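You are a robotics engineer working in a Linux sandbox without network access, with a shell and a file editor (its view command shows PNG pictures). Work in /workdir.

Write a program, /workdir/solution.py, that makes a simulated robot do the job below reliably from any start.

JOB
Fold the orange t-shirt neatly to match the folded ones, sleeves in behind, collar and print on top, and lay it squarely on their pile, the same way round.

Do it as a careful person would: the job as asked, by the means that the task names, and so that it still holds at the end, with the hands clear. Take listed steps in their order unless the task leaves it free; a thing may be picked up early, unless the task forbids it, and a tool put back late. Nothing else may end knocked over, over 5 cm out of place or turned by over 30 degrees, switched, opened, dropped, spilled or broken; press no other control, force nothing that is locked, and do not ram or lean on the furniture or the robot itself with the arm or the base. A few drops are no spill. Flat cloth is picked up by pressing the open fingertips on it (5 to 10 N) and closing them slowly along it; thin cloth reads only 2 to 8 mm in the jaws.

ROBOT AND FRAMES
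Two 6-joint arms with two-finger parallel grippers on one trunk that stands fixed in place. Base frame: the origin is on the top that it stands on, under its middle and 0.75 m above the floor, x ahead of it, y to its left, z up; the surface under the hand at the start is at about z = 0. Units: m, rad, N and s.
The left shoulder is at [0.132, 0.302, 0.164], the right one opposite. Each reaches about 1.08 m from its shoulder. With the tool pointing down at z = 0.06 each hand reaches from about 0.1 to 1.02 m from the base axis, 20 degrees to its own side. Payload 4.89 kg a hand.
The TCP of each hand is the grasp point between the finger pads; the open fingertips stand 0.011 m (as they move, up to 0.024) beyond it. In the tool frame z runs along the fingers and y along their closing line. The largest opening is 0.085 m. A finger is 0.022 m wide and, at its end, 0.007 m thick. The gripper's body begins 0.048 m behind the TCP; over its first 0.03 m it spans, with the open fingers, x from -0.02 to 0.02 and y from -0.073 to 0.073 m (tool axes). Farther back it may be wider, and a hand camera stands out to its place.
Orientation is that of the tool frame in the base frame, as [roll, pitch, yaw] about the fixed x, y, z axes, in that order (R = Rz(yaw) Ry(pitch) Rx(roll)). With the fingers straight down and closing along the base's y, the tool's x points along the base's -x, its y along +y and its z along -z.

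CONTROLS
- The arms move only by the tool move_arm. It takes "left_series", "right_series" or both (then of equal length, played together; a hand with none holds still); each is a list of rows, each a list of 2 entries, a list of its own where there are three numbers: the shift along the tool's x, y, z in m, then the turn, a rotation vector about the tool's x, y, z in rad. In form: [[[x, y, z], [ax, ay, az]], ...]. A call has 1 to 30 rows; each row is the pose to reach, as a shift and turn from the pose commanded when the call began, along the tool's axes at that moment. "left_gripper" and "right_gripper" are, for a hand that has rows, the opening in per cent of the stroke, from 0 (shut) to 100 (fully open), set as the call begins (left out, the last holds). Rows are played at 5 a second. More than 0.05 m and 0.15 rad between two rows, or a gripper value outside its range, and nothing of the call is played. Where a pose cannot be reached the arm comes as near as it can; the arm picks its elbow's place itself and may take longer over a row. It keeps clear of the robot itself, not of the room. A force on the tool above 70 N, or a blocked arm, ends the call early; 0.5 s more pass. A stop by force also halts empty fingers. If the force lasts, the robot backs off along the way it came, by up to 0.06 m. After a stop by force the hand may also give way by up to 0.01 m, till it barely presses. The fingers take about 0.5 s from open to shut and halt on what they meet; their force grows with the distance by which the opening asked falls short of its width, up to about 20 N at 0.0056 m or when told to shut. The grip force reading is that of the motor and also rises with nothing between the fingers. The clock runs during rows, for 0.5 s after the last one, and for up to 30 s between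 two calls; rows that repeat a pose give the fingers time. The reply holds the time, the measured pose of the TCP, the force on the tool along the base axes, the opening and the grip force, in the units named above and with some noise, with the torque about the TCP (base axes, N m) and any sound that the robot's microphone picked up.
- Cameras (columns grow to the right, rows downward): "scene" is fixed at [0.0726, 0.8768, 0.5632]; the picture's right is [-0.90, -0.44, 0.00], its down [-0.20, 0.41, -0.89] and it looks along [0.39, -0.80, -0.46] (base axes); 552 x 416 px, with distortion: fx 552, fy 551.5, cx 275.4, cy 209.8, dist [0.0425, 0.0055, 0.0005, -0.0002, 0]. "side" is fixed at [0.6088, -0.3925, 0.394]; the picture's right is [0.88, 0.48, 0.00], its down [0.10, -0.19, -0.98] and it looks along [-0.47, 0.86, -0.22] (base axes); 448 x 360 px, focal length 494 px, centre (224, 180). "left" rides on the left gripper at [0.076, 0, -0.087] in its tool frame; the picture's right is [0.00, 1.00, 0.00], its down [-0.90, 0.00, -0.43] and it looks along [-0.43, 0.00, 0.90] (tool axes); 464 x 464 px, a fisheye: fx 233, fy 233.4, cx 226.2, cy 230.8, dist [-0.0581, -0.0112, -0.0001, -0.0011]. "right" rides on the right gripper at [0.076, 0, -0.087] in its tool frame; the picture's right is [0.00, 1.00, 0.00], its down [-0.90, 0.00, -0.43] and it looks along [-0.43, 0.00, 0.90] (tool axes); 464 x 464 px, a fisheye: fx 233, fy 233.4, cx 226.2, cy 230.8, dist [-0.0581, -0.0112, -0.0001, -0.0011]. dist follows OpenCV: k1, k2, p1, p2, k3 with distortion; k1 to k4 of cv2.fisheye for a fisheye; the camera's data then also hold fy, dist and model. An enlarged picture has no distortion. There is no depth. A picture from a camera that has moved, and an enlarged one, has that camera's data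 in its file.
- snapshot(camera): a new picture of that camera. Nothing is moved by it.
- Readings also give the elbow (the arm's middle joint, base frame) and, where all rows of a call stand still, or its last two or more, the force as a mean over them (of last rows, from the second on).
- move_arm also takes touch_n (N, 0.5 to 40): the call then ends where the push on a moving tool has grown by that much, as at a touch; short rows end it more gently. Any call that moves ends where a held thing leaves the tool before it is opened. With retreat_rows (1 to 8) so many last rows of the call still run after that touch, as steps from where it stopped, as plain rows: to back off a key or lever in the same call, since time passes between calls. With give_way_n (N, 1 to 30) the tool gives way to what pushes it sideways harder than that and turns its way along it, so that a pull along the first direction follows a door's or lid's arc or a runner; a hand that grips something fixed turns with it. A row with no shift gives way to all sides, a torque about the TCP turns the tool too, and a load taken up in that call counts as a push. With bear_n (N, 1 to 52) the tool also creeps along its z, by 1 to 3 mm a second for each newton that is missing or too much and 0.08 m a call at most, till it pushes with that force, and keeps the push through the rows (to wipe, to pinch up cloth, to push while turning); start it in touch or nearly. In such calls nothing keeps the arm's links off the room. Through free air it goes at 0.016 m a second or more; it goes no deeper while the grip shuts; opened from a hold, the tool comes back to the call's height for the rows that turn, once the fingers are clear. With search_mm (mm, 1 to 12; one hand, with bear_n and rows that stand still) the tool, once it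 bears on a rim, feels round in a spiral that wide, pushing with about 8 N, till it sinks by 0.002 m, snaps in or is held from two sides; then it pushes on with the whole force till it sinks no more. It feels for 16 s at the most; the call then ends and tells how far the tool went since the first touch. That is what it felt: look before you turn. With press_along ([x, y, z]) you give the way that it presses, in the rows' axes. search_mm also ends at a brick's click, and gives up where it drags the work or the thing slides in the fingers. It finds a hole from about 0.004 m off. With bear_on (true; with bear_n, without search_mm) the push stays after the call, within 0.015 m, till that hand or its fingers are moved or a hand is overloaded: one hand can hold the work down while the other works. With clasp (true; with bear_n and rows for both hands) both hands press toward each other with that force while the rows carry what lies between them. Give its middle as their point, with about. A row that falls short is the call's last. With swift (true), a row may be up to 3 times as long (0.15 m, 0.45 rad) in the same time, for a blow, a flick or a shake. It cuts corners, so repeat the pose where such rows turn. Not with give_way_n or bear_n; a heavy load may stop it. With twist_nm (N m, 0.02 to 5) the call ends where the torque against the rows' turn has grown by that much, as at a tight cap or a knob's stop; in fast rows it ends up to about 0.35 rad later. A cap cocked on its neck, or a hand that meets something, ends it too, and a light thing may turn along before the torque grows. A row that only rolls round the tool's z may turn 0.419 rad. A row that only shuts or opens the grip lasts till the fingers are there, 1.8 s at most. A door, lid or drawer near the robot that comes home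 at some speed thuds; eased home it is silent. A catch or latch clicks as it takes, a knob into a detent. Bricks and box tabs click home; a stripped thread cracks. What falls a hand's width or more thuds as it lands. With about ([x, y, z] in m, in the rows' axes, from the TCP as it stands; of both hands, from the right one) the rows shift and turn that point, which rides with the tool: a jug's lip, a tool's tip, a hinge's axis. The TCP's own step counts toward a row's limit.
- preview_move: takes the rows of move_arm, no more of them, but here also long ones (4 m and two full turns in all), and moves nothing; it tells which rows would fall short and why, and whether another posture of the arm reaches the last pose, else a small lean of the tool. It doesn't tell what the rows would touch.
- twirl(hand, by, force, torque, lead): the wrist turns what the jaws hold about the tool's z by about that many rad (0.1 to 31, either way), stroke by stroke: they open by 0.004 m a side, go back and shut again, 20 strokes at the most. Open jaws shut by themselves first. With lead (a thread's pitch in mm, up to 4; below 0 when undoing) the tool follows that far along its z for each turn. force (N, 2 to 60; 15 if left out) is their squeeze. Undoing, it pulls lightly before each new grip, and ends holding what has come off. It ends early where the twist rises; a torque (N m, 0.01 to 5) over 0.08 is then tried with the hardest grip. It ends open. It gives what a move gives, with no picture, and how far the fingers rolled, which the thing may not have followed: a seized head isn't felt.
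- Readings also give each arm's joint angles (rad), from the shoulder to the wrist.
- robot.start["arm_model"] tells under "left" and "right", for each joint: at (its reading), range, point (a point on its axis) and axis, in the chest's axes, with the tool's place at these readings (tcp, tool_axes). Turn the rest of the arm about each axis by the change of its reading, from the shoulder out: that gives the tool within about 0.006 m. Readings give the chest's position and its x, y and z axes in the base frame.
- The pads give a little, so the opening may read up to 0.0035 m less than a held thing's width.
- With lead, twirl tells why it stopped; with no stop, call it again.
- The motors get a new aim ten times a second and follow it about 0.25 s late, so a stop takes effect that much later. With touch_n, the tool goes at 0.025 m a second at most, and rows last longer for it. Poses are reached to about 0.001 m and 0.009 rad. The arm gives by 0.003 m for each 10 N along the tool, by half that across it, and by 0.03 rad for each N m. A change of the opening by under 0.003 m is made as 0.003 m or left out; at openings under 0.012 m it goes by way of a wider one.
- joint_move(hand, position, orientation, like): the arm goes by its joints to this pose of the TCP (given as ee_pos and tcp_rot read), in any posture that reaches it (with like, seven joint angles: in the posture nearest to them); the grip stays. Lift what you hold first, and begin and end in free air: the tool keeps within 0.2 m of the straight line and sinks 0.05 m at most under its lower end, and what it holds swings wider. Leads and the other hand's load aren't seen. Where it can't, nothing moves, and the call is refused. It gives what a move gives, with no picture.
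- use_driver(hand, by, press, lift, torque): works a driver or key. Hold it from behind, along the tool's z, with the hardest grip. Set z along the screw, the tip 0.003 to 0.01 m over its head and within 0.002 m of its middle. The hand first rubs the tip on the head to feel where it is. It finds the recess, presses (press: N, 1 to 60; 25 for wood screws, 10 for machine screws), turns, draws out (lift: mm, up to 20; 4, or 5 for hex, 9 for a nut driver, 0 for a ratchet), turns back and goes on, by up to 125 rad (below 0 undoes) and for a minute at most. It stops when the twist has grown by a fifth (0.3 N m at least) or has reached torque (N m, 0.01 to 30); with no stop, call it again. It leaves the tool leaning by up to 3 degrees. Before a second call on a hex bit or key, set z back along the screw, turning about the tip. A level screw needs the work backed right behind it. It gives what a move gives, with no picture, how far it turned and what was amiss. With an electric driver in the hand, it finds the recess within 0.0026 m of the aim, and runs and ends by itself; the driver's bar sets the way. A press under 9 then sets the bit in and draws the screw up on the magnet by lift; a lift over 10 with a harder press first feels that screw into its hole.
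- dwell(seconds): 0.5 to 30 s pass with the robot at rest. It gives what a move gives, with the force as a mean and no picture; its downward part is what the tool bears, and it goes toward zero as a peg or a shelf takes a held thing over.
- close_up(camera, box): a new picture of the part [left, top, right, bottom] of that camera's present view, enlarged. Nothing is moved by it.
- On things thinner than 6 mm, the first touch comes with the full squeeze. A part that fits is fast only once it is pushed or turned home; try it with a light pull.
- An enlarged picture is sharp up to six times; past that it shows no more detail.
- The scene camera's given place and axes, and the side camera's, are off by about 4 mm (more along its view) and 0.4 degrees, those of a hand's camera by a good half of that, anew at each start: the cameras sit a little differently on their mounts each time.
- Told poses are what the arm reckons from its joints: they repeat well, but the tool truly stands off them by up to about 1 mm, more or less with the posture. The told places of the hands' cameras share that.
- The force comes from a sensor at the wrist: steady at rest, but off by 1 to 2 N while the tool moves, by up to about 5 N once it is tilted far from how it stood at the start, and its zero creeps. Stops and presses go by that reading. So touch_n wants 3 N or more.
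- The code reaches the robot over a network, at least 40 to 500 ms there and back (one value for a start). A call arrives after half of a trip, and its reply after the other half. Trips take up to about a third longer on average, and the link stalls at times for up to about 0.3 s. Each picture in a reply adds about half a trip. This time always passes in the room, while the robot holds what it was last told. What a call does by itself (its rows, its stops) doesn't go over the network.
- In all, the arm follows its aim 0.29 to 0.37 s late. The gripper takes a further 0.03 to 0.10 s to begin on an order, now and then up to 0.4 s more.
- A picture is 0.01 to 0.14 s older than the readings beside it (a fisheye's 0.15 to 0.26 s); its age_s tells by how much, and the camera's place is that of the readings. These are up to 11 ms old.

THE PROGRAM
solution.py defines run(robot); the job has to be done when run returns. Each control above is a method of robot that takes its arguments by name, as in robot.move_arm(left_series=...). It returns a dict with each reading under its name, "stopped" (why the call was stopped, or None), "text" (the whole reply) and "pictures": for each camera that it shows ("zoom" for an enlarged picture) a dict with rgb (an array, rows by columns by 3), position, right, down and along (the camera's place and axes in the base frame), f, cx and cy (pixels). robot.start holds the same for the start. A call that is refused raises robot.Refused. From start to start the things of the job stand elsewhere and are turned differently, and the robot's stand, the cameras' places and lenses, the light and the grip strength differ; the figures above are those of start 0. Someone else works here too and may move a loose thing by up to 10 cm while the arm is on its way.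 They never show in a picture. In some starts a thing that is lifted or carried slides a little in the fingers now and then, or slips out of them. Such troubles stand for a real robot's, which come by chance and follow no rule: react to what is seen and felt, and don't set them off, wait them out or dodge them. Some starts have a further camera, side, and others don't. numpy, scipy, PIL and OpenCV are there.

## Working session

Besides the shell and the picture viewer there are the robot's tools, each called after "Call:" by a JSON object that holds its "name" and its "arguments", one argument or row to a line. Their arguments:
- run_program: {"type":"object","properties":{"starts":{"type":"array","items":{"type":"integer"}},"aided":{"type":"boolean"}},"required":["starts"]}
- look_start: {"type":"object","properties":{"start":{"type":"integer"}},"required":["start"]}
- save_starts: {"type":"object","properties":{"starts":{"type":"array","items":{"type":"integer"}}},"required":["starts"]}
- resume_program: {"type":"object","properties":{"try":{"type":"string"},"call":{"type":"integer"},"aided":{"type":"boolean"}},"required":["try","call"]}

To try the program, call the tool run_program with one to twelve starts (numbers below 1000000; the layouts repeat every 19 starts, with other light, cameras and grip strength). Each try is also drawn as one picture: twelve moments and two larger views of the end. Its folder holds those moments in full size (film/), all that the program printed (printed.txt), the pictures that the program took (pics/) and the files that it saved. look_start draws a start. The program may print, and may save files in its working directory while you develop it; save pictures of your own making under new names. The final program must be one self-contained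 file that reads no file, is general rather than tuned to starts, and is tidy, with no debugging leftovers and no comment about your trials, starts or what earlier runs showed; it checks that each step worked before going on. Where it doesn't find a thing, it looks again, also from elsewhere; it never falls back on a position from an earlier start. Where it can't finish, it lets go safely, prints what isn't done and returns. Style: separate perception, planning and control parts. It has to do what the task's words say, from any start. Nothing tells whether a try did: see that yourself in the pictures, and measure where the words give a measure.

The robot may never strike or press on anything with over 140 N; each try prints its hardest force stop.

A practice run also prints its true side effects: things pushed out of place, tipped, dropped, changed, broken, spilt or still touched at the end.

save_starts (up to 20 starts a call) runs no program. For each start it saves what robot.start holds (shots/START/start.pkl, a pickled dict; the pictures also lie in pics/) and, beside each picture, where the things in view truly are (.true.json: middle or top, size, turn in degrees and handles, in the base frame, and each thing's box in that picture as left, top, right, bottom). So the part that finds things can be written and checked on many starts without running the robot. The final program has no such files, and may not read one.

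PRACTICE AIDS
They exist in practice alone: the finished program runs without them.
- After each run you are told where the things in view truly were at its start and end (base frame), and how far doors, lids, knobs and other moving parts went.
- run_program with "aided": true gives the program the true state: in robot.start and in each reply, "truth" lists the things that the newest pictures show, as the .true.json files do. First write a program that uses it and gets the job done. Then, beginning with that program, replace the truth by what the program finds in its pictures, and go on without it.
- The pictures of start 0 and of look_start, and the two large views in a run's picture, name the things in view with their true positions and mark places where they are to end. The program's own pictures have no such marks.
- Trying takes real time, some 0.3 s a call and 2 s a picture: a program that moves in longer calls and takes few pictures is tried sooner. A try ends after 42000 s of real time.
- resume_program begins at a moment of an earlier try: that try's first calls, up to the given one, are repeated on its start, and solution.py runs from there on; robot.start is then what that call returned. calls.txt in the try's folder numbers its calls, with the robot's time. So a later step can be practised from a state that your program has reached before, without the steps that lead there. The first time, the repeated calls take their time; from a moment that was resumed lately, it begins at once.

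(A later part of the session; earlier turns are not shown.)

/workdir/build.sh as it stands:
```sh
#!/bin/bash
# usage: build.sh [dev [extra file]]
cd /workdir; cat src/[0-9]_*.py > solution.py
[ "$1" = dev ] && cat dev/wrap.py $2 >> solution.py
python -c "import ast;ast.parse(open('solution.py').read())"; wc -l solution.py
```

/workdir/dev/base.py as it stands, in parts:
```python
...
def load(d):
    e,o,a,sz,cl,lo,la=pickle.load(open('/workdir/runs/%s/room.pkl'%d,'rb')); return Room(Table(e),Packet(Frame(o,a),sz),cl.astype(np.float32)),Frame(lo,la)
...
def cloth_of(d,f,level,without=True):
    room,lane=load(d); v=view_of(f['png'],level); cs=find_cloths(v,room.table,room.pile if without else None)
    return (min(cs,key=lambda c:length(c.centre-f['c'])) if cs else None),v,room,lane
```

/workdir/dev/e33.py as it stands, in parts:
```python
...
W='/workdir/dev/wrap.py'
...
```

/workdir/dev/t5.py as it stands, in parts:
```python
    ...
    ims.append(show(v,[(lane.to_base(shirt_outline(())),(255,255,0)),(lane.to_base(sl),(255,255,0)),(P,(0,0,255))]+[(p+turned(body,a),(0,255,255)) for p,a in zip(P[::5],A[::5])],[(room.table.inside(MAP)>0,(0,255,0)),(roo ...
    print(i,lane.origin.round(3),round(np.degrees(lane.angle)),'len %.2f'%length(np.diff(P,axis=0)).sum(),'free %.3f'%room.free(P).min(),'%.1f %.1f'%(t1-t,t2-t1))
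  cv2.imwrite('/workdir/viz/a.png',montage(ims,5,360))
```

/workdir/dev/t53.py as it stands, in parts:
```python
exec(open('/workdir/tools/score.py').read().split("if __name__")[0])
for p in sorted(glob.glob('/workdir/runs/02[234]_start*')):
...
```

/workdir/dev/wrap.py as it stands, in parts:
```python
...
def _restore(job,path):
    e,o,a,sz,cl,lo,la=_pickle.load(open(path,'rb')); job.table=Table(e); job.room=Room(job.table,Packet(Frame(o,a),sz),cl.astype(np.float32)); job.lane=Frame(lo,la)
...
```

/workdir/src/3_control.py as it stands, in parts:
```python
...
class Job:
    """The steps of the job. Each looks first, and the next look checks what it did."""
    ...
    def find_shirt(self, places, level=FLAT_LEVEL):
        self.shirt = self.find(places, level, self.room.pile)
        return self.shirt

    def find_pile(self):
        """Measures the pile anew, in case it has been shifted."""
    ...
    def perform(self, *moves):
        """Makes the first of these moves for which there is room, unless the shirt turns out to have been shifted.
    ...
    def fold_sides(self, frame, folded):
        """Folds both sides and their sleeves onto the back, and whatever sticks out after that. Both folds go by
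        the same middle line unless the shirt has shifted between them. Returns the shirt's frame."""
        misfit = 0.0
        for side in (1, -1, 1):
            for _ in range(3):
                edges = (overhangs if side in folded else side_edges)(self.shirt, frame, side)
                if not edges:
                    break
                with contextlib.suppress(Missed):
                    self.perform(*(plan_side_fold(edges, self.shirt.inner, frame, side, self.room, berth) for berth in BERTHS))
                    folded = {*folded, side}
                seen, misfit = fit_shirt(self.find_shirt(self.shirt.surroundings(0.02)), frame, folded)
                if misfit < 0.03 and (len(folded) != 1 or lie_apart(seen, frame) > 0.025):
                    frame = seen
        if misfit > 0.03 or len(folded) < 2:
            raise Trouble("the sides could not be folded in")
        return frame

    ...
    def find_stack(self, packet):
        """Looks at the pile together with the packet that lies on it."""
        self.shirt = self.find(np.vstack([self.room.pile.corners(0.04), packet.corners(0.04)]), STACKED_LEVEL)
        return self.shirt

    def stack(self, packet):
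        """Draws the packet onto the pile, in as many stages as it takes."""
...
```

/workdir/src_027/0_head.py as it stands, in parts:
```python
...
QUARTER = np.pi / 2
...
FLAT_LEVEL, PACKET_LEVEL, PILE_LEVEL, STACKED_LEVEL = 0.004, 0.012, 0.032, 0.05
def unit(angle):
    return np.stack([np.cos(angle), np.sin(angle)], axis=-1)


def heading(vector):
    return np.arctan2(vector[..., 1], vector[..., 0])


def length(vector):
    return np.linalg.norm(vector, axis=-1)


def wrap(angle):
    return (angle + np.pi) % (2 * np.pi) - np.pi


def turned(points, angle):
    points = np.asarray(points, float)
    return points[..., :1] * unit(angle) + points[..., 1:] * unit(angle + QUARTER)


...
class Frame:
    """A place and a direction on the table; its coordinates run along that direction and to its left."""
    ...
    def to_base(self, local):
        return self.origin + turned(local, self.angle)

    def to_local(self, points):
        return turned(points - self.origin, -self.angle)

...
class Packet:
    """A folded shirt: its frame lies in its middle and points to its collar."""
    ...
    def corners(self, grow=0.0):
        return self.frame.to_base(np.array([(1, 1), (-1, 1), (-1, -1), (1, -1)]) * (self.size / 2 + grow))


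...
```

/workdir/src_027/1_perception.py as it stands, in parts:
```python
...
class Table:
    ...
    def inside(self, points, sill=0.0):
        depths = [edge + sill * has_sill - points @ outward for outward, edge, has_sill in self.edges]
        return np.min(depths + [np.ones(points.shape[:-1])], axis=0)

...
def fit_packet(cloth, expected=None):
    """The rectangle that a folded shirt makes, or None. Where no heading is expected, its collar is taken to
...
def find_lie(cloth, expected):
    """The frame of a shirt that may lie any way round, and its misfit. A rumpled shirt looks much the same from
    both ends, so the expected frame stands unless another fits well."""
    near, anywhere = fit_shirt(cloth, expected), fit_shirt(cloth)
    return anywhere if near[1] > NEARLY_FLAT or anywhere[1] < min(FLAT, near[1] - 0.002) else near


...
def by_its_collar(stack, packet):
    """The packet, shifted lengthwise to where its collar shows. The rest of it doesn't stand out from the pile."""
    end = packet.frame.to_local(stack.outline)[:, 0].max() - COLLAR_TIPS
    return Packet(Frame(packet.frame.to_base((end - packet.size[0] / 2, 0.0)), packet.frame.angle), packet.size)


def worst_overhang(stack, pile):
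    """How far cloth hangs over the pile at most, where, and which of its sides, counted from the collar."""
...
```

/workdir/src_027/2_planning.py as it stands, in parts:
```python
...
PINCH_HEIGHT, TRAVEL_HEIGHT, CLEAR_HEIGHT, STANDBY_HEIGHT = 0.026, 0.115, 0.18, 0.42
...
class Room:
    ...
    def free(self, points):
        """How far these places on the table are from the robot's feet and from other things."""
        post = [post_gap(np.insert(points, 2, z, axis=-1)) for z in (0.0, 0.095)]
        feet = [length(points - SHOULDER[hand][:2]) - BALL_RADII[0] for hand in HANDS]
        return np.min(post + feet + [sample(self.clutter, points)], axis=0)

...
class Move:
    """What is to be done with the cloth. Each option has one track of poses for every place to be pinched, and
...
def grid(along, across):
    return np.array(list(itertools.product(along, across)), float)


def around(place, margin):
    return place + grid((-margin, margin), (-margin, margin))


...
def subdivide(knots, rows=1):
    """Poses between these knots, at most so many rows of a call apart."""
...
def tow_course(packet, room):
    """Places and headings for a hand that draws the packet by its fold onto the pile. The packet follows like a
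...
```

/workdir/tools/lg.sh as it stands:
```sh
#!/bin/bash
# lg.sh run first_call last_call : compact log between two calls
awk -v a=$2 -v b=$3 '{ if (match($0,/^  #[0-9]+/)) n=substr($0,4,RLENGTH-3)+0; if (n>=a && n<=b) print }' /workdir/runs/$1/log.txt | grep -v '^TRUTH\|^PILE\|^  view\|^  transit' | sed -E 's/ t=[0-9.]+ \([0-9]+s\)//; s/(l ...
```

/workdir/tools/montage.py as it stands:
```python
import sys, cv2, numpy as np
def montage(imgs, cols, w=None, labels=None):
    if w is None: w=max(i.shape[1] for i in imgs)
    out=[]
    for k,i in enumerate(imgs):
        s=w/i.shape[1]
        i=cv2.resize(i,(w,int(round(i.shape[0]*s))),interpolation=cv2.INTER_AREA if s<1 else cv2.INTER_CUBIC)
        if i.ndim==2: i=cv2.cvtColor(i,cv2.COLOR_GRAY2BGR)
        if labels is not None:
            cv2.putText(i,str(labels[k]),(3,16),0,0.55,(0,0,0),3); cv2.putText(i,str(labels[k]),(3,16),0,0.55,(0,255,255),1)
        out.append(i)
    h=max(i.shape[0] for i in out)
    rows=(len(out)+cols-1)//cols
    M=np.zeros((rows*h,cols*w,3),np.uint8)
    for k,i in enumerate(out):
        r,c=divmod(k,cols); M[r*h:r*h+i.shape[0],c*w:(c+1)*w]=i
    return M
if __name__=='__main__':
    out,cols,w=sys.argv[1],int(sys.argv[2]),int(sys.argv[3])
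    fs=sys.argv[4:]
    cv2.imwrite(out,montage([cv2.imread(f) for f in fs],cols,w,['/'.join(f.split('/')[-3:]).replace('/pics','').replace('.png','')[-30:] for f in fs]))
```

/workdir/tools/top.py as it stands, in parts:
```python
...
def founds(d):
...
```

View /workdir/viz/a.png

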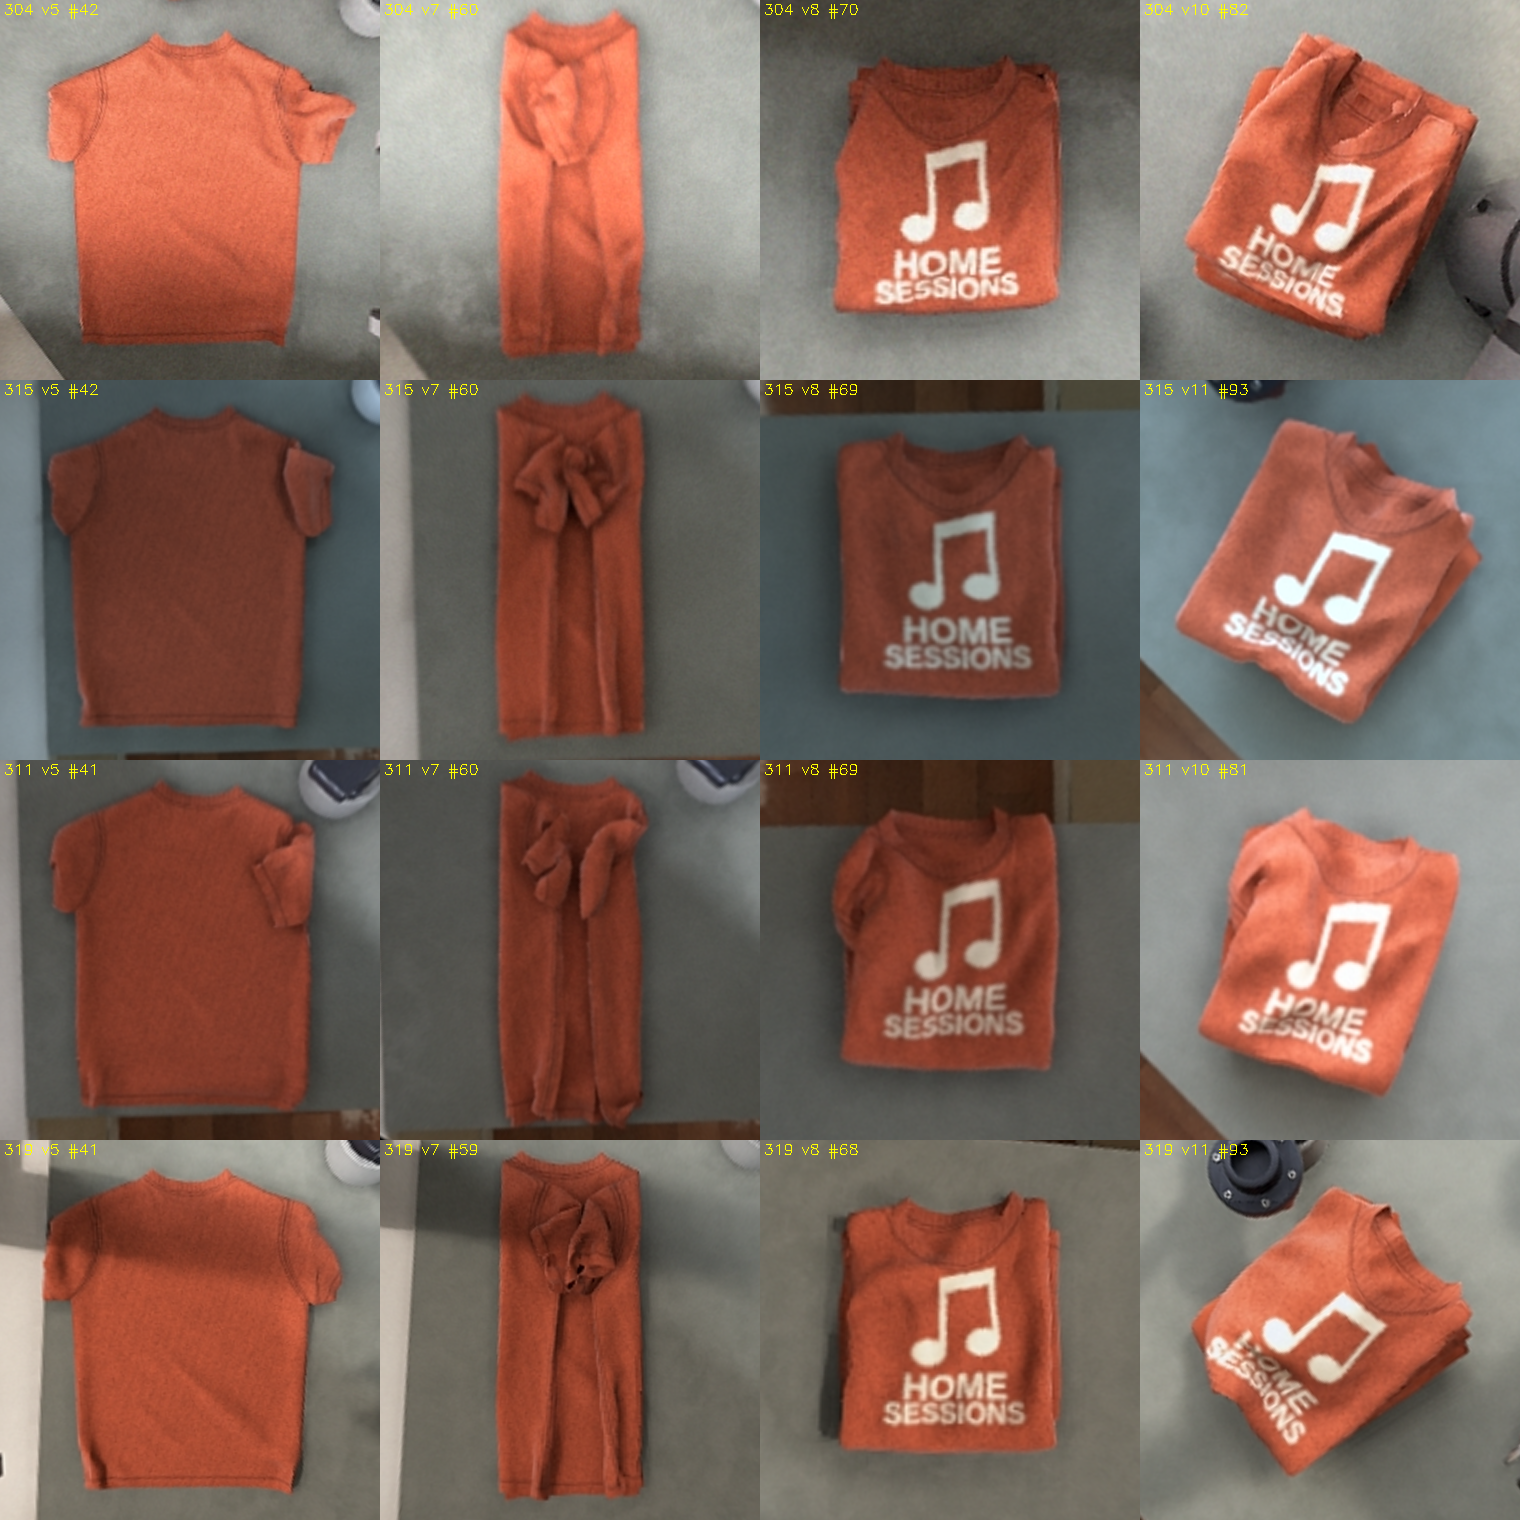

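```bash
cd /workdir; export OMP_NUM_THREADS=1 OPENBLAS_NUM_THREADS=1; cat > tools/score.py <<'E'
# score.py run dirs...: pose of the finished shirt against the pile, from the print and the outline
exec(open('/workdir/dev/base.py').read())
def white_map(f,frame,z,half=0.14,n=140):
    im=_top.top(f['png'],frame.origin,half,z,n,frame.angle).astype(np.float32); r=(im[...,2]-im[...,1])/(im[...,2]+im[...,1]+10)
    r=r-np.percentile(r[35:115,45:95],4); r/=np.percentile(r[35:115,45:95],85); return np.clip(1-r,0,1).astype(np.float32)
def register(T,I):
    best=(-1,)
    for a in np.arange(-24,24.1,1.0):
        M=cv2.getRotationMatrix2D((69.5,69.5),a,1); R=cv2.warpAffine(I,M,(140,140),borderMode=cv2.BORDER_REPLICATE)
        s=cv2.matchTemplate(R,T[42:108,44:96],cv2.TM_CCOEFF_NORMED); _,v,_,(x,y)=cv2.minMaxLoc(s)
        if v>best[0]: best=(v,a,x-44,y-42)
    v,a,dx,dy=best; ang=-np.radians(a); return v,ang,turned((-dy*0.002,-dx*0.002),ang)
def stages(d):
    p='/workdir/runs/'+d; L=[l for l in open(p+'/log.txt').read().split('\n') if not l.startswith('  ')]; F={f['v']:f for f in _top.founds(p)}; out=[]; step=None; v=None
    for l in L:
        if l.startswith('STEP') and 'retreat' not in l: step=l.split()[1]
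        m=re.match(r'FOUND v(\d+)',l)
        if m: v=int(m[1])
        if l.startswith('PACKET') and step in('plan_half_fold','plan_tow'):
            k=eval(l[7:]); out.append((step,F[v],k and Packet(Frame(np.array(k[0]),np.radians(k[1])),np.array(k[2]))))
        if l.startswith('ONPILE'): out.append(('plan_tow',F[v],None))
    return out
def score(d):
    S=stages(d); room,lane=load(d); H=[s for s in S if s[0]=='plan_half_fold' and s[2]]; W=[s for s in S if s[0]=='plan_tow']
    if len(H)<2 or not W: return None
    (_,f0,pk),(_,fp,pile)=H[-2:]; src=W[-2] if len(W)>1 and W[-2][2] else H[-2]
    T=white_map(src[1],src[2].frame,0.028); v,a,s=register(T,white_map(W[-1][1],pile.frame,0.068))
    _,ap,sp=register(white_map(fp,pile.frame,0.042),white_map(f0,pk.frame,0.028))
    _,af,sf=register(white_map(fp,pile.frame,0.042),white_map(_top.founds('/workdir/runs/'+d)[-1],pile.frame,0.066))
    return dict(legs=len(W),size=pk.size,print=sp[1],match=v,shift=s,angle=np.degrees(a),src=src[2],pile=pile,room=room,af=np.degrees(af),sf=sf)
if __name__=='__main__':
    for d in sys.argv[1:]:
        d=d.rstrip('/').split('/')[-1]; r=score(d)
        if r: print('%s L%-2d legs %d size %s print %+.3f | match %.2f shift %s angle %+3.0f | turn %+4.0f | vs pile print %s %+3.0f'%(d[:3]+' '+d[9:].rjust(4),int(d[9:])%19,r['legs'],r['size'],r['print'],r['match'],r['shift'],r['angle'],np.degrees(wrap(r['pile'].frame.angle-r['src'].frame.angle)),r['sf'],r['af']))
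        else: print(d,'-')
E
python tools/score.py runs/027_*
cat > dev/t57.py <<'E'
exec(open('/workdir/tools/score.py').read().split("if __name__")[0])
ims=[]
for p in sys.argv[1:]:
    d=p.rstrip('/').split('/')[-1]; S=stages(d); room,lane=load(d); src=[s[2] for s in S if s[2] and length(s[2].frame.origin-room.pile.frame.origin)>0.05]
    im=np.full((380,380,3),255,np.uint8); px=lambda P:np.round(np.stack([190-(P[...,1])*380/1.1,190-(P[...,0]-0.12)*380/1.1],-1)).astype(np.int32)
    G=grid(np.arange(-0.43,0.67,0.004),np.arange(-0.55,0.55,0.004)); 
    for m,c in((room.table.inside(G)<0,(200,200,200)),(room.free(G)<0,(80,80,80))):
        for q in px(G[m]): cv2.circle(im,tuple(int(v) for v in q),1,c,-1)
    cv2.polylines(im,[px(room.pile.corners())],True,(0,0,255),2)
    for k,pk in enumerate(src):
        pl,an=tow_course(pk,room); cv2.polylines(im,[px(pk.corners())],True,(0,140,255),2); cv2.polylines(im,[px(pl)],False,(255,0,0) if k==0 else (0,160,0),1)
        for q,a in list(zip(pl,an))[::4]: cv2.line(im,tuple(int(v) for v in px(q)),tuple(int(v) for v in px(q-0.06*unit(a))),(255,150,150) if k==0 else (0,160,0),1)
        st=np.degrees(wrap(heading(np.diff(pl,axis=0))-an[1:])); print(d[9:],k,'len %.2f'%length(np.diff(pl,axis=0)).sum(),'steer',np.round(st[::4]),'end err %.0f'%np.degrees(wrap(an[-1]+np.pi-room.pile.frame.angle)))
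    cv2.putText(im,d[9:],(3,14),0,0.5,(0,0,0),1); ims.append(im)
cv2.imwrite('/workdir/viz/a.png',montage(ims,4,380))
E
python dev/t57.py runs/027_*
```

```text
027  304 L0  legs 1 size [0.208 0.187] print -0.000 | match 0.80 shift [ 0.003 -0.006] angle  -7 | turn  -75 | vs pile print [ 0.001 -0.008]  -7
027  305 L1  legs 1 size [0.215 0.194] print -0.008 | match 0.87 shift [ 0.004 -0.004] angle  -1 | turn  -70 | vs pile print [ 0.008 -0.008]  -2
027  307 L3  legs 2 size [0.208 0.188] print -0.004 | match 0.95 shift [-0.     0.004] angle  +6 | turn  -48 | vs pile print [0.002 0.002]  +7
027  308 L4  legs 2 size [0.207 0.18 ] print -0.016 | match 0.88 shift [-0.006  0.002] angle  +1 | turn  -40 | vs pile print [-0.006 -0.014]  -2
027  310 L6  legs 2 size [0.203 0.182] print -0.002 | match 0.93 shift [ 0.004 -0.004] angle  +3 | turn  -36 | vs pile print [0. 0.]  +8
027  311 L7  legs 1 size [0.199 0.181] print -0.010 | match 0.92 shift [-0.008 -0.005] angle  -4 | turn  -56 | vs pile print [ 0.007 -0.015]  -4
027  312 L8  legs 2 size [0.207 0.178] print -0.008 | match 0.90 shift [-0.002 -0.008] angle  -3 | turn  -52 | vs pile print [-0.005 -0.014]  -3
027  313 L9  legs 1 size [0.208 0.183] print +0.006 | match 0.84 shift [-0.006  0.   ] angle  -1 | turn  -72 | vs pile print [-0.001  0.012]  +3
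027  315 L11 legs 2 size [0.212 0.187] print -0.006 | match 0.96 shift [-0.004 -0.001] angle  +8 | turn  -42 | vs pile print [-0.005 -0.005]  +8
027  316 L12 legs 1 size [0.208 0.181] print -0.008 | match 0.81 shift [-0.004 -0.004] angle  -1 | turn -104 | vs pile print [-0.001 -0.01 ]  -3
027  319 L15 legs 2 size [0.206 0.183] print -0.010 | match 0.90 shift [-0.003  0.01 ] angle  +6 | turn  -58 | vs pile print [-0.002 -0.002]  +6
027  321 L17 legs 1 size [0.203 0.179] print -0.014 | match 0.86 shift [ 0.004 -0.004] angle  -1 | turn  -80 | vs pile print [ 0.008 -0.018]  -1
304 0 len 0.86 steer [ 32.  33.  14.  -5. -19. -35. -57. -50. -36. -16.] end err 1
305 0 len 0.89 steer [  7.   4.  -4. -14. -22. -28. -38. -24.  -1.  -0.] end err 0
307 0 len 1.03 steer [  9.   5.  -4. -14. -23.  -3. -22. -68. -42.  11.] end err 0
307 1 len 0.35 steer [-16. -76. -76. -76. -55.  -2.   8.   4.   3.   2.] end err -1
308 0 len 1.03 steer [  7.   3.  -5. -13. -18.  -5. -32. -64. -39.  10.] end err 0
308 1 len 0.35 steer [-17. -76. -76. -65. -22.   7.   8.   4.   2.   1.] end err -1
310 0 len 0.96 steer [  9.   5.  -4. -15. -18.  -4. -40. -67.  -8.   2.] end err 0
310 1 len 0.34 steer [-16. -76. -76. -53. -13.   2.   5.   4.   3.   1.] end err -1
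311 0 len 0.81 steer [  3.   1.  -3.  -9. -16. -24. -36. -31.  -9.   8.] end err -4
312 0 len 0.95 steer [  8.   4.  -5. -15. -21.   6. -20. -72. -65.  24.] end err 1
312 1 len 0.35 steer [-16. -76. -76. -76. -76. -51.  19.  31.   2.  -4.] end err -1
313 0 len 0.86 steer [  8.   5.  -4. -16. -26. -32. -38. -16.  -8.  -2.] end err -2
315 0 len 0.94 steer [  9.   5.  -5. -17. -25.  -2. -23. -72. -16.   5.] end err 0
315 1 len 0.34 steer [-16. -70. -76. -70. -30.   8.  11.   0.  -2.  -0.] end err 0
316 0 len 0.79 steer [ 17.  13. -11. -41. -64. -73. -69. -19.   4.   4.] end err -0
319 0 len 1.01 steer [ 12.   4.  -8. -15. -25.  -2. -17. -64. -67.   6.] end err 1
319 1 len 0.35 steer [-17. -76. -76. -76. -76. -44.  30.   6. -13.   0.] end err -1
321 0 len 0.85 steer [  6.   2.  -7. -18. -27. -35. -43. -21.  -0.  -0.] end err -0
```

View /workdir/viz/a.png

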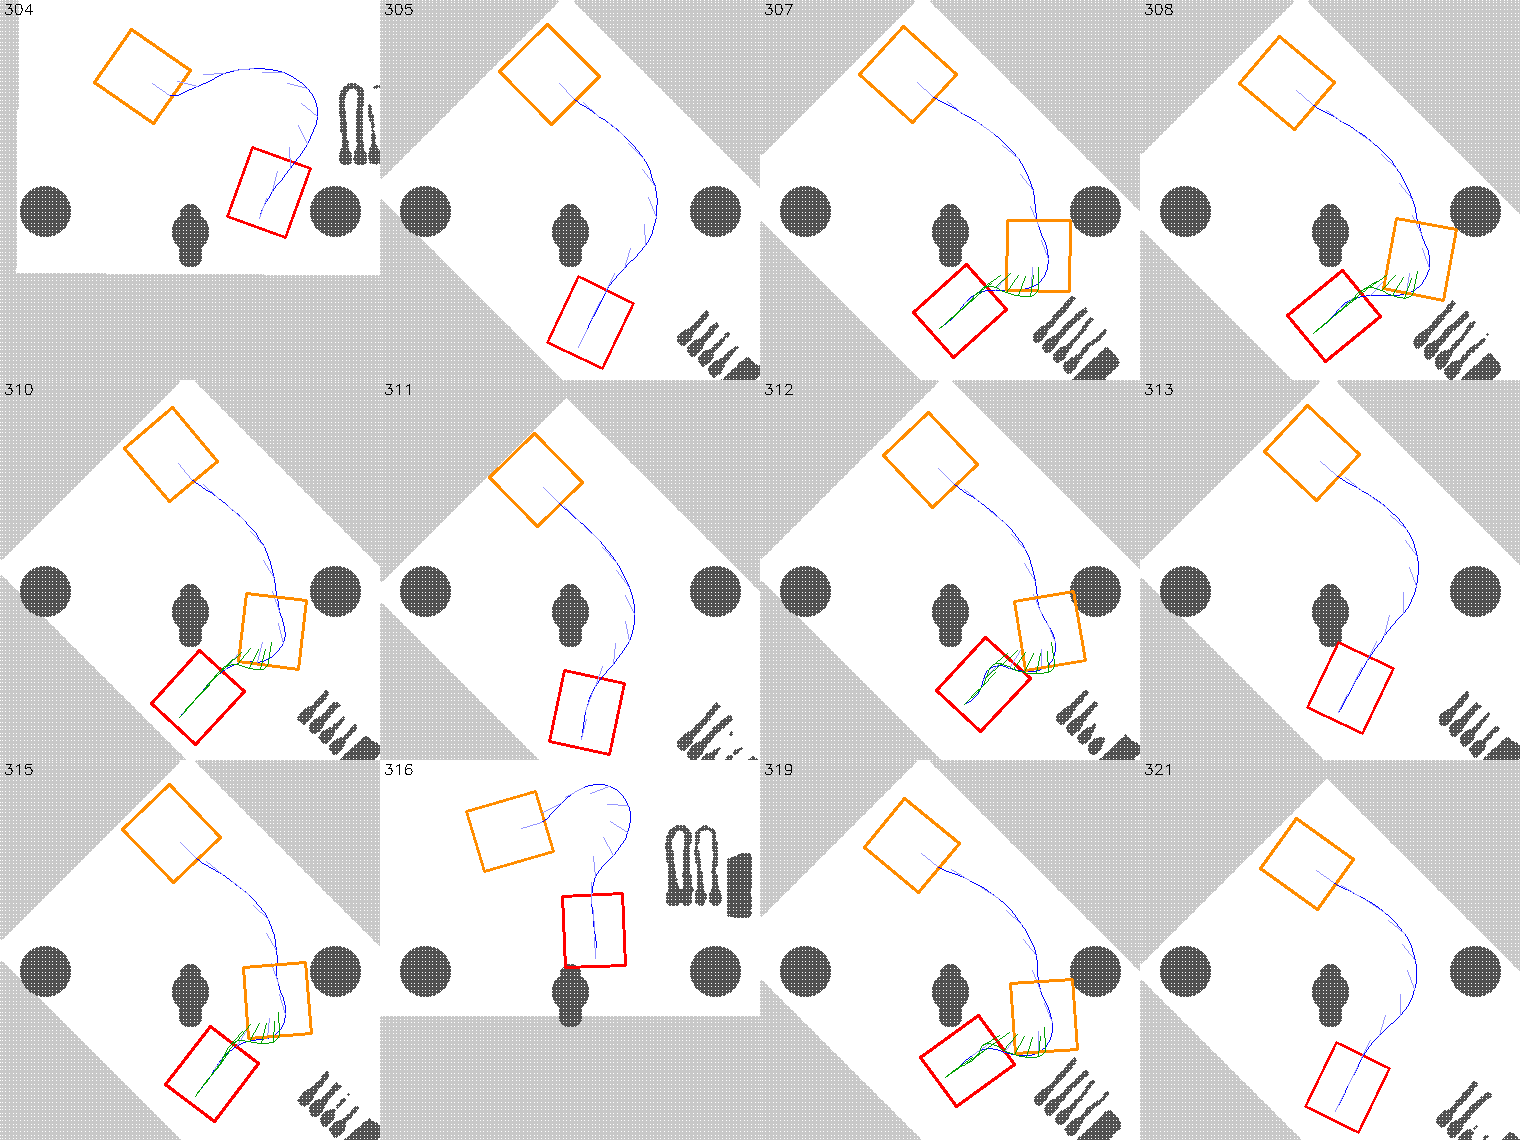

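```bash
cd /workdir; export OMP_NUM_THREADS=1 OPENBLAS_NUM_THREADS=1; cat > dev/t58.py <<'E'
exec(open('/workdir/dev/base.py').read())
rows=[]
def collar(c,fr):
    O=fr.to_local(c.outline); t=[O[(s*O[:,1]>0.02)&(s*O[:,1]<0.075)] for s in(1,-1)]; t=[q[q[:,0]>q[:,0].max()-0.004].mean(0) for q in t]; return (t[0][1]+t[1][1])/2
def edges(c,fr):
    O=fr.to_local(c.outline); return np.array([[s*(s*O[np.abs(O[:,0]-x)<0.012,1]).max() for x in(0.04,0.2,0.3,0.37)] for s in(1,-1)])
for p in sys.argv[1:]:
    d=p.rstrip('/').split('/')[-1]; L=[l for l in open(p+'/log.txt').read().split('\n') if not l.startswith('  ')]; F={f['v']:f for f in _top.founds(p)}
    seq=[]; step=None
    for l in L:
        if l.startswith('STEP'): step=l.split()[1]
        m=re.match(r'FOUND v(\d+)',l)
        if m: seq.append((step,int(m[1])))
    k=[i for i,s in enumerate(seq) if s[0]=='plan_side_fold']
    if len(k)!=2: continue
    C=[cloth_of(d,F[seq[i][1]],FLAT_LEVEL)[0] for i in [k[0]-1]+k]; room,lane=load(d); fr,_=find_lie(C[0],lane)
    E=[edges(c,fr) for c in C]; col=[collar(c,fr) for c in C]
    rows.append(np.r_[col,E[0][:,:2].mean(0),E[1][0],E[1][1,:2]-E[0][1,:2],E[2][0],E[2][1]])
    print(d[9:],'collar',np.array(col),'mid0',E[0][:,:2].mean(0),'A1',E[1][0],'shiftB',E[1][1,:2]-E[0][1,:2],'A2',E[2][0],'B2',E[2][1])
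R=np.array(rows); print(np.median(R,0)); print(R.std(0))
E
python dev/t58.py runs/024_* runs/027_*
```

```text
285 collar [-0.011 -0.01  -0.015] mid0 [0.    0.006] A1 [0.097 0.099 0.098 0.095] shiftB [ 0.003 -0.004] A2 [0.094 0.094 0.094 0.09 ] B2 [-0.108 -0.104 -0.098 -0.094]
287 collar [0.003 0.009 0.001] mid0 [-0.005  0.003] A1 [0.095 0.09  0.088 0.091] shiftB [0.007 0.004] A2 [0.09  0.084 0.083 0.084] B2 [-0.11  -0.099 -0.096 -0.091]
288 collar [0.016 0.02  0.014] mid0 [-0.002  0.003] A1 [0.099 0.101 0.095 0.092] shiftB [0.006 0.007] A2 [0.092 0.095 0.088 0.085] B2 [-0.095 -0.093 -0.092 -0.092]
290 collar [-0.005 -0.004 -0.002] mid0 [-0.004  0.004] A1 [0.1   0.094 0.091 0.088] shiftB [-0.004 -0.002] A2 [0.098 0.094 0.093 0.09 ] B2 [-0.094 -0.099 -0.099 -0.092]
292 collar [-0.005 -0.001  0.001] mid0 [-0.  0.] A1 [0.096 0.092 0.087 0.083] shiftB [0.01  0.007] A2 [0.097 0.093 0.088 0.085] B2 [-0.143 -0.151 -0.19  -0.189]
293 collar [-0.005  0.003  0.003] mid0 [-0.001  0.   ] A1 [0.097 0.101 0.095 0.095] shiftB [0.011 0.01 ] A2 [0.09  0.098 0.095 0.095] B2 [-0.098 -0.093 -0.085 -0.083]
298 collar [-0.001  0.004  0.002] mid0 [-0.001  0.001] A1 [0.098 0.093 0.09  0.087] shiftB [0.005 0.004] A2 [0.092 0.089 0.088 0.088] B2 [-0.094 -0.091 -0.088 -0.087]
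299 collar [-0.006  0.003  0.001] mid0 [-0.001  0.001] A1 [0.098 0.099 0.091 0.09 ] shiftB [0.007 0.007] A2 [0.089 0.092 0.087 0.085] B2 [-0.09  -0.091 -0.087 -0.086]
300 collar [0.001 0.006 0.006] mid0 [ 0.002 -0.   ] A1 [0.099 0.095 0.089 0.083] shiftB [0.006 0.006] A2 [0.088 0.091 0.087 0.084] B2 [-0.092 -0.093 -0.09  -0.09 ]
304 collar [-0.007 -0.005 -0.005] mid0 [0.003 0.   ] A1 [0.093 0.092 0.088 0.085] shiftB [-0.003 -0.002] A2 [0.082 0.088 0.087 0.086] B2 [-0.097 -0.097 -0.09  -0.088]
305 collar [-0.003  0.003 -0.   ] mid0 [ 0.004 -0.001] A1 [0.104 0.098 0.089 0.088] shiftB [0.004 0.007] A2 [0.098 0.098 0.088 0.084] B2 [-0.104 -0.092 -0.089 -0.088]
307 collar [-0.005  0.006 -0.002] mid0 [-0.001  0.001] A1 [0.096 0.103 0.096 0.094] shiftB [0.01  0.008] A2 [0.087 0.098 0.09  0.086] B2 [-0.097 -0.1   -0.1   -0.099]
308 collar [0.001 0.013 0.02 ] mid0 [-0.003  0.003] A1 [0.091 0.088 0.085 0.084] shiftB [0.013 0.016] A2 [0.084 0.087 0.087 0.091] B2 [-0.096 -0.09  -0.084 -0.084]
310 collar [-0.016 -0.009 -0.008] mid0 [ 0.002 -0.002] A1 [0.1   0.093 0.087 0.086] shiftB [0.007 0.004] A2 [0.095 0.094 0.091 0.089] B2 [-0.096 -0.093 -0.092 -0.092]
311 collar [-0.008 -0.001 -0.011] mid0 [-0.001 -0.   ] A1 [0.092 0.089 0.087 0.087] shiftB [0.011 0.007] A2 [0.076 0.08  0.079 0.077] B2 [-0.097 -0.099 -0.092 -0.107]
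312 collar [-0.007 -0.001 -0.011] mid0 [0.002 0.001] A1 [0.09  0.09  0.085 0.085] shiftB [0.002 0.006] A2 [0.079 0.081 0.077 0.077] B2 [-0.097 -0.097 -0.097 -0.093]
313 collar [-0.005 -0.006 -0.006] mid0 [-0.  0.] A1 [0.098 0.093 0.09  0.088] shiftB [0.004 0.   ] A2 [0.084 0.089 0.087 0.088] B2 [-0.096 -0.088 -0.084 -0.082]
315 collar [-0.005  0.002  0.006] mid0 [-0.001  0.001] A1 [0.101 0.094 0.089 0.086] shiftB [0.007 0.009] A2 [0.092 0.092 0.09  0.09 ] B2 [-0.092 -0.091 -0.092 -0.093]
316 collar [-0.004  0.003 -0.003] mid0 [-0.     0.001] A1 [0.091 0.092 0.087 0.086] shiftB [0.002 0.006] A2 [0.078 0.085 0.081 0.081] B2 [-0.099 -0.097 -0.099 -0.102]
319 collar [0.002 0.018 0.017] mid0 [-0.001 -0.   ] A1 [0.102 0.097 0.094 0.094] shiftB [0.013 0.014] A2 [0.092 0.094 0.093 0.094] B2 [-0.092 -0.089 -0.084 -0.084]
321 collar [0.001 0.012 0.011] mid0 [0.001 0.001] A1 [0.094 0.09  0.085 0.084] shiftB [0.    0.008] A2 [0.089 0.092 0.09  0.088] B2 [-0.091 -0.087 -0.08  -0.082]
[-0.005  0.003  0.001 -0.001  0.001  0.097  0.093  0.089  0.087  0.006  0.007  0.09   0.092  0.088  0.086 -0.096 -0.093 -0.092 -0.091]
[0.006 0.008 0.009 0.002 0.002 0.004 0.004 0.004 0.004 0.005 0.005 0.006 0.005 0.005 0.005 0.011 0.013 0.022 0.022]
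```

View /workdir/runs/027_start304/film.png

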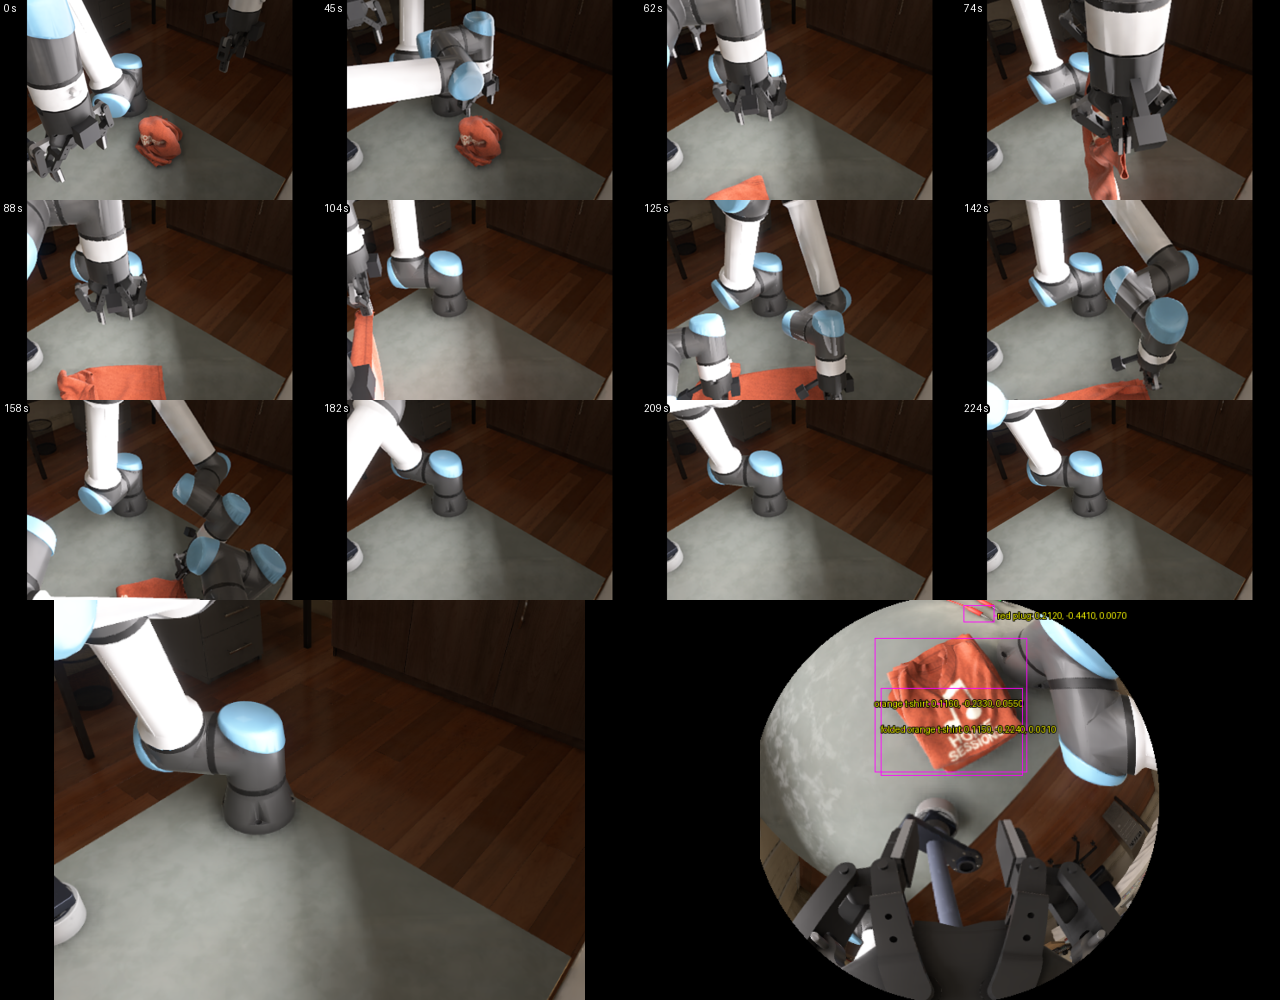

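```bash
cd /workdir; ls runs/027_start304 runs/027_start304/film; cat tools/frames.py; tools/lg.sh 027_start304 72 93 200; tools/lg.sh 027_start319 92 97 200
```

```text
runs/027_start304:
calls.txt
film
film.png
log.txt
pics
printed.txt
room.pkl
solution.py
v01.png
v02.png
v03.png
v04.png
v05.png
v06.png
v07.png
v08.png
v09.png
v10.png
v11.png
v12.png

runs/027_start304/film:
00_0s.png
01_45s.png
02_62s.png
03_74s.png
04_88s.png
05_104s.png
06_125s.png
07_142s.png
08_158s.png
09_182s.png
10_209s.png
11_224s.png
# frames.py STEPNAME w cols dirs... : film frames that fall into the carry of this step
import sys,re,glob,cv2
sys.path.insert(0,'/workdir/tools')
from montage import montage
ims=[];lab=[]
for d in sys.argv[4:]:
    L=list(open(d+'/log.txt'))
    for i,l in enumerate(L):
        if l.startswith('STEP '+sys.argv[1]):
            t0=t1=None
            for x in L[i+1:]:
                m=re.match(r'  #\d+ t=(\S+)',x)
                if m and 'gripper=0.0' in x: t0=float(m[1])
                if x.startswith('  view'): break
                if m: t1=float(m[1])
            for f in sorted(glob.glob(d+'/film/*.png')):
                t=int(re.search(r'_(\d+)s',f.split('/')[-1])[1])
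                if t0 and t0<t<=t1: ims.append(cv2.imread(f)[:,54:586]); lab.append('%s +%.0f/%.0f'%(d.split('start')[-1],t-t0,t1-t0))
print(len(ims)); cv2.imwrite('/workdir/viz/a.png',montage(ims,int(sys.argv[3]),int(sys.argv[2]),lab))
 #73 n=13 g=58.8 l [0.395,0.059,0.117] o=0.0508 F=[-0.2,0.6,-0.1] r [-0.098,-0.252,0.422] o=0.0500 F=[-0.2,0.5,-0.3] 
 #75 n=3 g=58.8 l [0.395,0.059,0.026] o=0.0512 F=[-0.6,-0.5,7.2] 
 #76 n=1 g=0.0 l [0.395,0.059,0.028] o=0.0036 F=[-0.9,0.8,6.7] 
 #77 n=30 l [0.166,-0.259,0.137] o=0.0036 F=[-0.5,-0.4,-0.2] 
 #78 n=6 l [0.039,-0.199,0.084] o=0.0036 F=[0.4,0.1,0.4] 
 #79 n=1 g=58.8 l [0.039,-0.199,0.084] o=0.0496 F=[-0.2,0.2,0.4] 
 #80 n=3 l [0.019,-0.193,0.184] o=0.0496 F=[-0.3,0.1,-0.8] 
 #81 n=11 g=58.8 l [0.122,0.075,0.417] o=0.0496 F=[-1.0,-0.2,-0.9] r [0.042,-0.194,0.322] o=0.0500 F=[-1.3,0.8,0.5] 
FOUND v10 #82 c=[0.125,-0.236] area=0.042 span=0.272 unseen=0.00 white=1448
ONPILE [0.021,0.005]
STEP plan_patting after #82 t=190
CARRY cost 0.0 gap 0.058 cpu 0.3 l [0.048,-0.203] yaw -20 lean [0.0,0.0]
 #83 n=15 g=70.6 l [0.048,-0.202,0.206] o=0.0596 F=[-0.9,0.2,-0.3] r [-0.084,-0.519,0.425] o=0.0600 F=[-0.6,0.4,-0.3] 
 #85 n=30 l [0.17,-0.247,0.121] o=0.0596 F=[-0.9,0.1,-1.1] 
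 #86 n=3 l [0.19,-0.246,0.221] o=0.0596 F=[-0.4,-0.2,-1.0] 
 #87 n=11 g=58.8 l [0.304,-0.209,0.419] o=0.0496 F=[-0.3,-0.1,-0.8] r [0.037,-0.254,0.328] o=0.0500 F=[-1.4,0.2,-0.2] 
FOUND v11 #88 c=[0.128,-0.231] area=0.042 span=0.273 unseen=0.00 white=1339
OVER 0.021 side 0 at [0.138,0.048]
STEP plan_tuck after #88 t=208
CARRY cost 0.0 gap 0.102 cpu 0.1 l [0.288,-0.238] yaw -20 lean [0.0,0.0]
 #89 n=23 g=70.6 l [0.288,-0.238,0.152] o=0.0596 F=[-0.7,0.6,-0.1] r [0.538,-0.084,0.415] o=0.0600 F=[-1.4,0.6,-0.2] 
 #91 n=12 l [0.268,-0.231,0.163] o=0.0596 F=[-1.0,0.3,-0.7] 
 #92 n=16 g=58.8 l [0.337,-0.196,0.418] o=0.0496 F=[-1.1,0.5,-0.7] r [0.073,-0.163,0.32] o=0.0500 F=[0.1,0.4,-0.6] 
FOUND v12 #93 c=[0.123,-0.236] area=0.041 span=0.272 unseen=0.00 white=1384
OVER 0.015 side 3 at [0.11,-0.104]
CALLS 93
 #92 n=26 g=58.8 l [0.233,-0.028,0.42] o=0.0497 F=[0.8,-1.1,-0.5] r [-0.262,-0.099,0.311] o=0.0497 F=[0.3,1.3,-0.1] 
FOUND v11 #93 c=[-0.198,-0.051] area=0.035 span=0.250 unseen=0.00 white=1418
ONPILE [0.001,-0.008]
STEP plan_patting after #93 t=253
CARRY cost 4.8 gap 0.019 cpu 0.4 r [-0.238,0.002] yaw 126 lean [0.18,-0.24]
 #94 n=15 g=70.6 l [0.233,-0.028,0.42] o=0.0608 F=[0.6,-1.0,-0.4] r [-0.238,0.001,0.207] o=0.0595 F=[-0.3,0.5,0.1] 
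MOVED?
 #96 n=14 g=58.8 l [0.233,-0.028,0.42] o=0.0497 F=[0.8,-1.1,-0.1] r [-0.26,-0.083,0.32] o=0.0497 F=[0.0,0.4,-0.4] 
FOUND v12 #97 c=[-0.198,-0.051] area=0.035 span=0.251 unseen=0.00 white=1411
OVER 0.011 side 1 at [0.07,0.098]
CALLS 97
```

```bash
cd /workdir; for n in $(ls runs | cut -c1-3 | sort -u); do d=$(ls -d runs/${n}_* | head -1); echo "$n $(ls -d runs/${n}_* | wc -l) $(basename $d) $(grep -o 'def [a-z_]*\(tow\|hang\|lift\|place\|stack\)[a-z_]*' $d/solution.py | sed 's/def //' | tr '\n' ' ')"; done; cat dev/x50.py | head -50
```

```text
002 1 002_start4 
003 1 003_start4 
004 1 004_start0 
005 3 005_start0 
006 1 006_start0 
007 4 007_start0 
008 12 008_start0 
009 1 009_start38 
010 1 010_start38 
011 1 011_start38 
012 1 012_start38 
013 1 013_start38 
014 1 014_start38 
015 10 015_start0 
016 9 016_start10 
017 1 017_start0 
018 12 018_start57 overhangs lifted plan_corner_lift plan_hem_lift tow_course plan_tow stack 
019 2 019_start0 overhangs lifted plan_corner_lift plan_hem_lift tow_course plan_tow stack 
020 12 020_start105 overhangs lifted plan_corner_lift plan_hem_lift tow_course plan_tow stack plan_tow tow_course plan_hem_lift 
021 3 021_start0 overhangs lifted plan_corner_lift plan_hem_lift tow_course plan_tow stack 
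022 12 022_start152 overhangs lifted plan_corner_lift plan_hem_lift tow_course plan_tow stack check_stack plan_tow 
023 12 023_start247 overhangs lifted plan_corner_lift plan_hem_lift tow_course plan_tow stack check_stack plan_tow 
024 12 024_start285 overhangs lifted plan_corner_lift plan_hem_lift tow_course plan_tow stack check_stack 
025 1 025_start85 places overhangs lifted plan_corner_lift plan_hem_lift tow_course plan_tow stack check_stack 
026 1 026_start85 places overhangs lifted plan_corner_lift plan_hem_lift tow_course plan_tow stack check_stack 
027 12 027_start304 places overhangs worst_overhang lifted plan_corner_lift plan_hem_lift tow_course plan_tow towed find_stack stack 
def _lookpile(job,tag):
    pile=job.room.pile; c=job.find(pile.corners(0.04),PILE_TOP); L=pile.frame.to_local(c.outline); h=pile.size/2
    f=lambda m,v: _r((v[m]).max())
    _p('OVER',tag,'L head/tail',f((L[:,0]<-0.02),L[:,1]-h[1]),f((L[:,0]>0.02),L[:,1]-h[1]),'R',f((L[:,0]<-0.02),-L[:,1]-h[1]),f((L[:,0]>0.02),-L[:,1]-h[1]),'fold',_r(-L[:,0].min()-h[0]),'collar',_r(L[:,0].max()-h[0]))
def _push(job,side,along,deep,opening,yaw):
    F=job.room.pile.frame; a=job.arms; z=PILE_TOP+0.004+fingertip_reach(opening,0)
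    tr=np.array([F.pose(along,side*y,z,yaw) for y in (0.145,0.12,0.1,deep,deep+0.015)])
    m=Move([[tr]],opening,opening); m.name='push'; m,c=plan_carry([m],a.poses,job.table)
    a.travel(part(c.paths,0)|c.standby,job.table,opening)
    for h,p in c.paths.items():
        a.follow({h:p[1:2]}); a.follow({h:np.concatenate([np.linspace(u,v,3)[1:] for u,v in zip(p[1:-3],p[2:-2])])}); a.follow({h:p[-2:]})
def _pull(job,side,along,at,by):
    F=job.room.pile.frame; a=job.arms; z=PILE_TOP+PINCH_HEIGHT
    tr=np.array([F.pose(along,side*y,z+dz,QUARTER) for y,dz in ((at,0),(at+by/3,0.012),(at+2*by/3,0.014),(at+by,0.012))])
    m=Move([[tr]],0.035,0.03); m.name='pull'; m,c=plan_carry([m],a.poses,job.table)
    a.travel(part(c.paths,0)|c.standby,job.table,0.035)
    for h,p in c.paths.items():
        q=p[1].copy(); q[2]=PILE_TOP+fingertip_reach(0.035,0)+0.012; a.follow({h:[q]}); a.hold([h],bear_n=6.0)
        a.follow(raised({h:a.poses[h]},0.002),0.0); a.follow({h:p[2:-2]}); a.release({h:p[-2:]},0.035)
def _resume(robot):
    job=Job(robot); _restore(job,'/workdir/runs/020_start85/room.pkl')
    packet=fit_packet(job.find_shirt(around(np.array([0.452,0.065]),0.15),PACKET_LEVEL),np.radians(42))
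    job.stack(packet); _lookpile(job,'tow')
    _push(job,-1,0.045,0.075,0.06,QUARTER); _lookpile(job,'push open from right')
    _pull(job,-1,0.045,0.055,0.022); _lookpile(job,'pull right')
    _push(job,-1,0.045,0.07,0.0,0.0); _lookpile(job,'push closed from right')grep: runs/002_start4/solution.py: No such file or directory
```

```bash
cd /workdir; grep "PACKET" runs/027_start304/log.txt; sed -n 70,74p runs/027_start304/calls.txt | cut -c1-100; cat > dev/x59.py <<'E'
def _hang(packet,room,top=0.235):
    P=room.pile; F=packet.frame; h=P.size[0]/2; a0=F.angle+np.pi+QUARTER; a1=a0+wrap(P.frame.angle-F.angle); x0=0.008-packet.size[0]/2
    K=[(*F.to_base((x0+dx,0)),z,a0,0,0) for dx,z in ((0,PINCH_HEIGHT),(0.0,0.08),(0.04,0.16),(0.08,top))]
    K+=[(*P.frame.to_base((x,0)),z,a1,0,0) for x,z in ((h+0.07,top),(h+0.05,top),(h,top-0.01),(h-0.06,top-0.04),(0.065-h,0.12),(0.025-h,0.085))]
    m=Move([[subdivide(K)]],0.05,0.05); m.name='plan_tow'; return m
def _resume(robot):
    job=Job(robot); _restore(job,'/workdir/runs/027_start304/room.pkl')
    packet=fit_packet(job.find_shirt(around(np.array([0.45,0.14]),0.15),PACKET_LEVEL),np.radians(55))
    job.find_pile()
    m=_hang(packet,job.room); job.perform(m); by_its_collar(job.find_stack(job.room.pile),job.room.pile); worst_overhang(job.shirt,job.room.pile)
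E
./build.sh dev dev/x59.py
```

```text
PACKET None
PACKET ([0.107, -0.225], -20.0, [0.211, 0.179])
PACKET ([0.449, 0.139], 55.2, [0.208, 0.187])
PACKET ([0.114, -0.226], -20.0, [0.21, 0.179])
70 164.0 s snapshot
71 167.8 s move_arm
72 167.9 s snapshot
73 172.5 s move_arm
74 172.6 s snapshot
1575 solution.py
```

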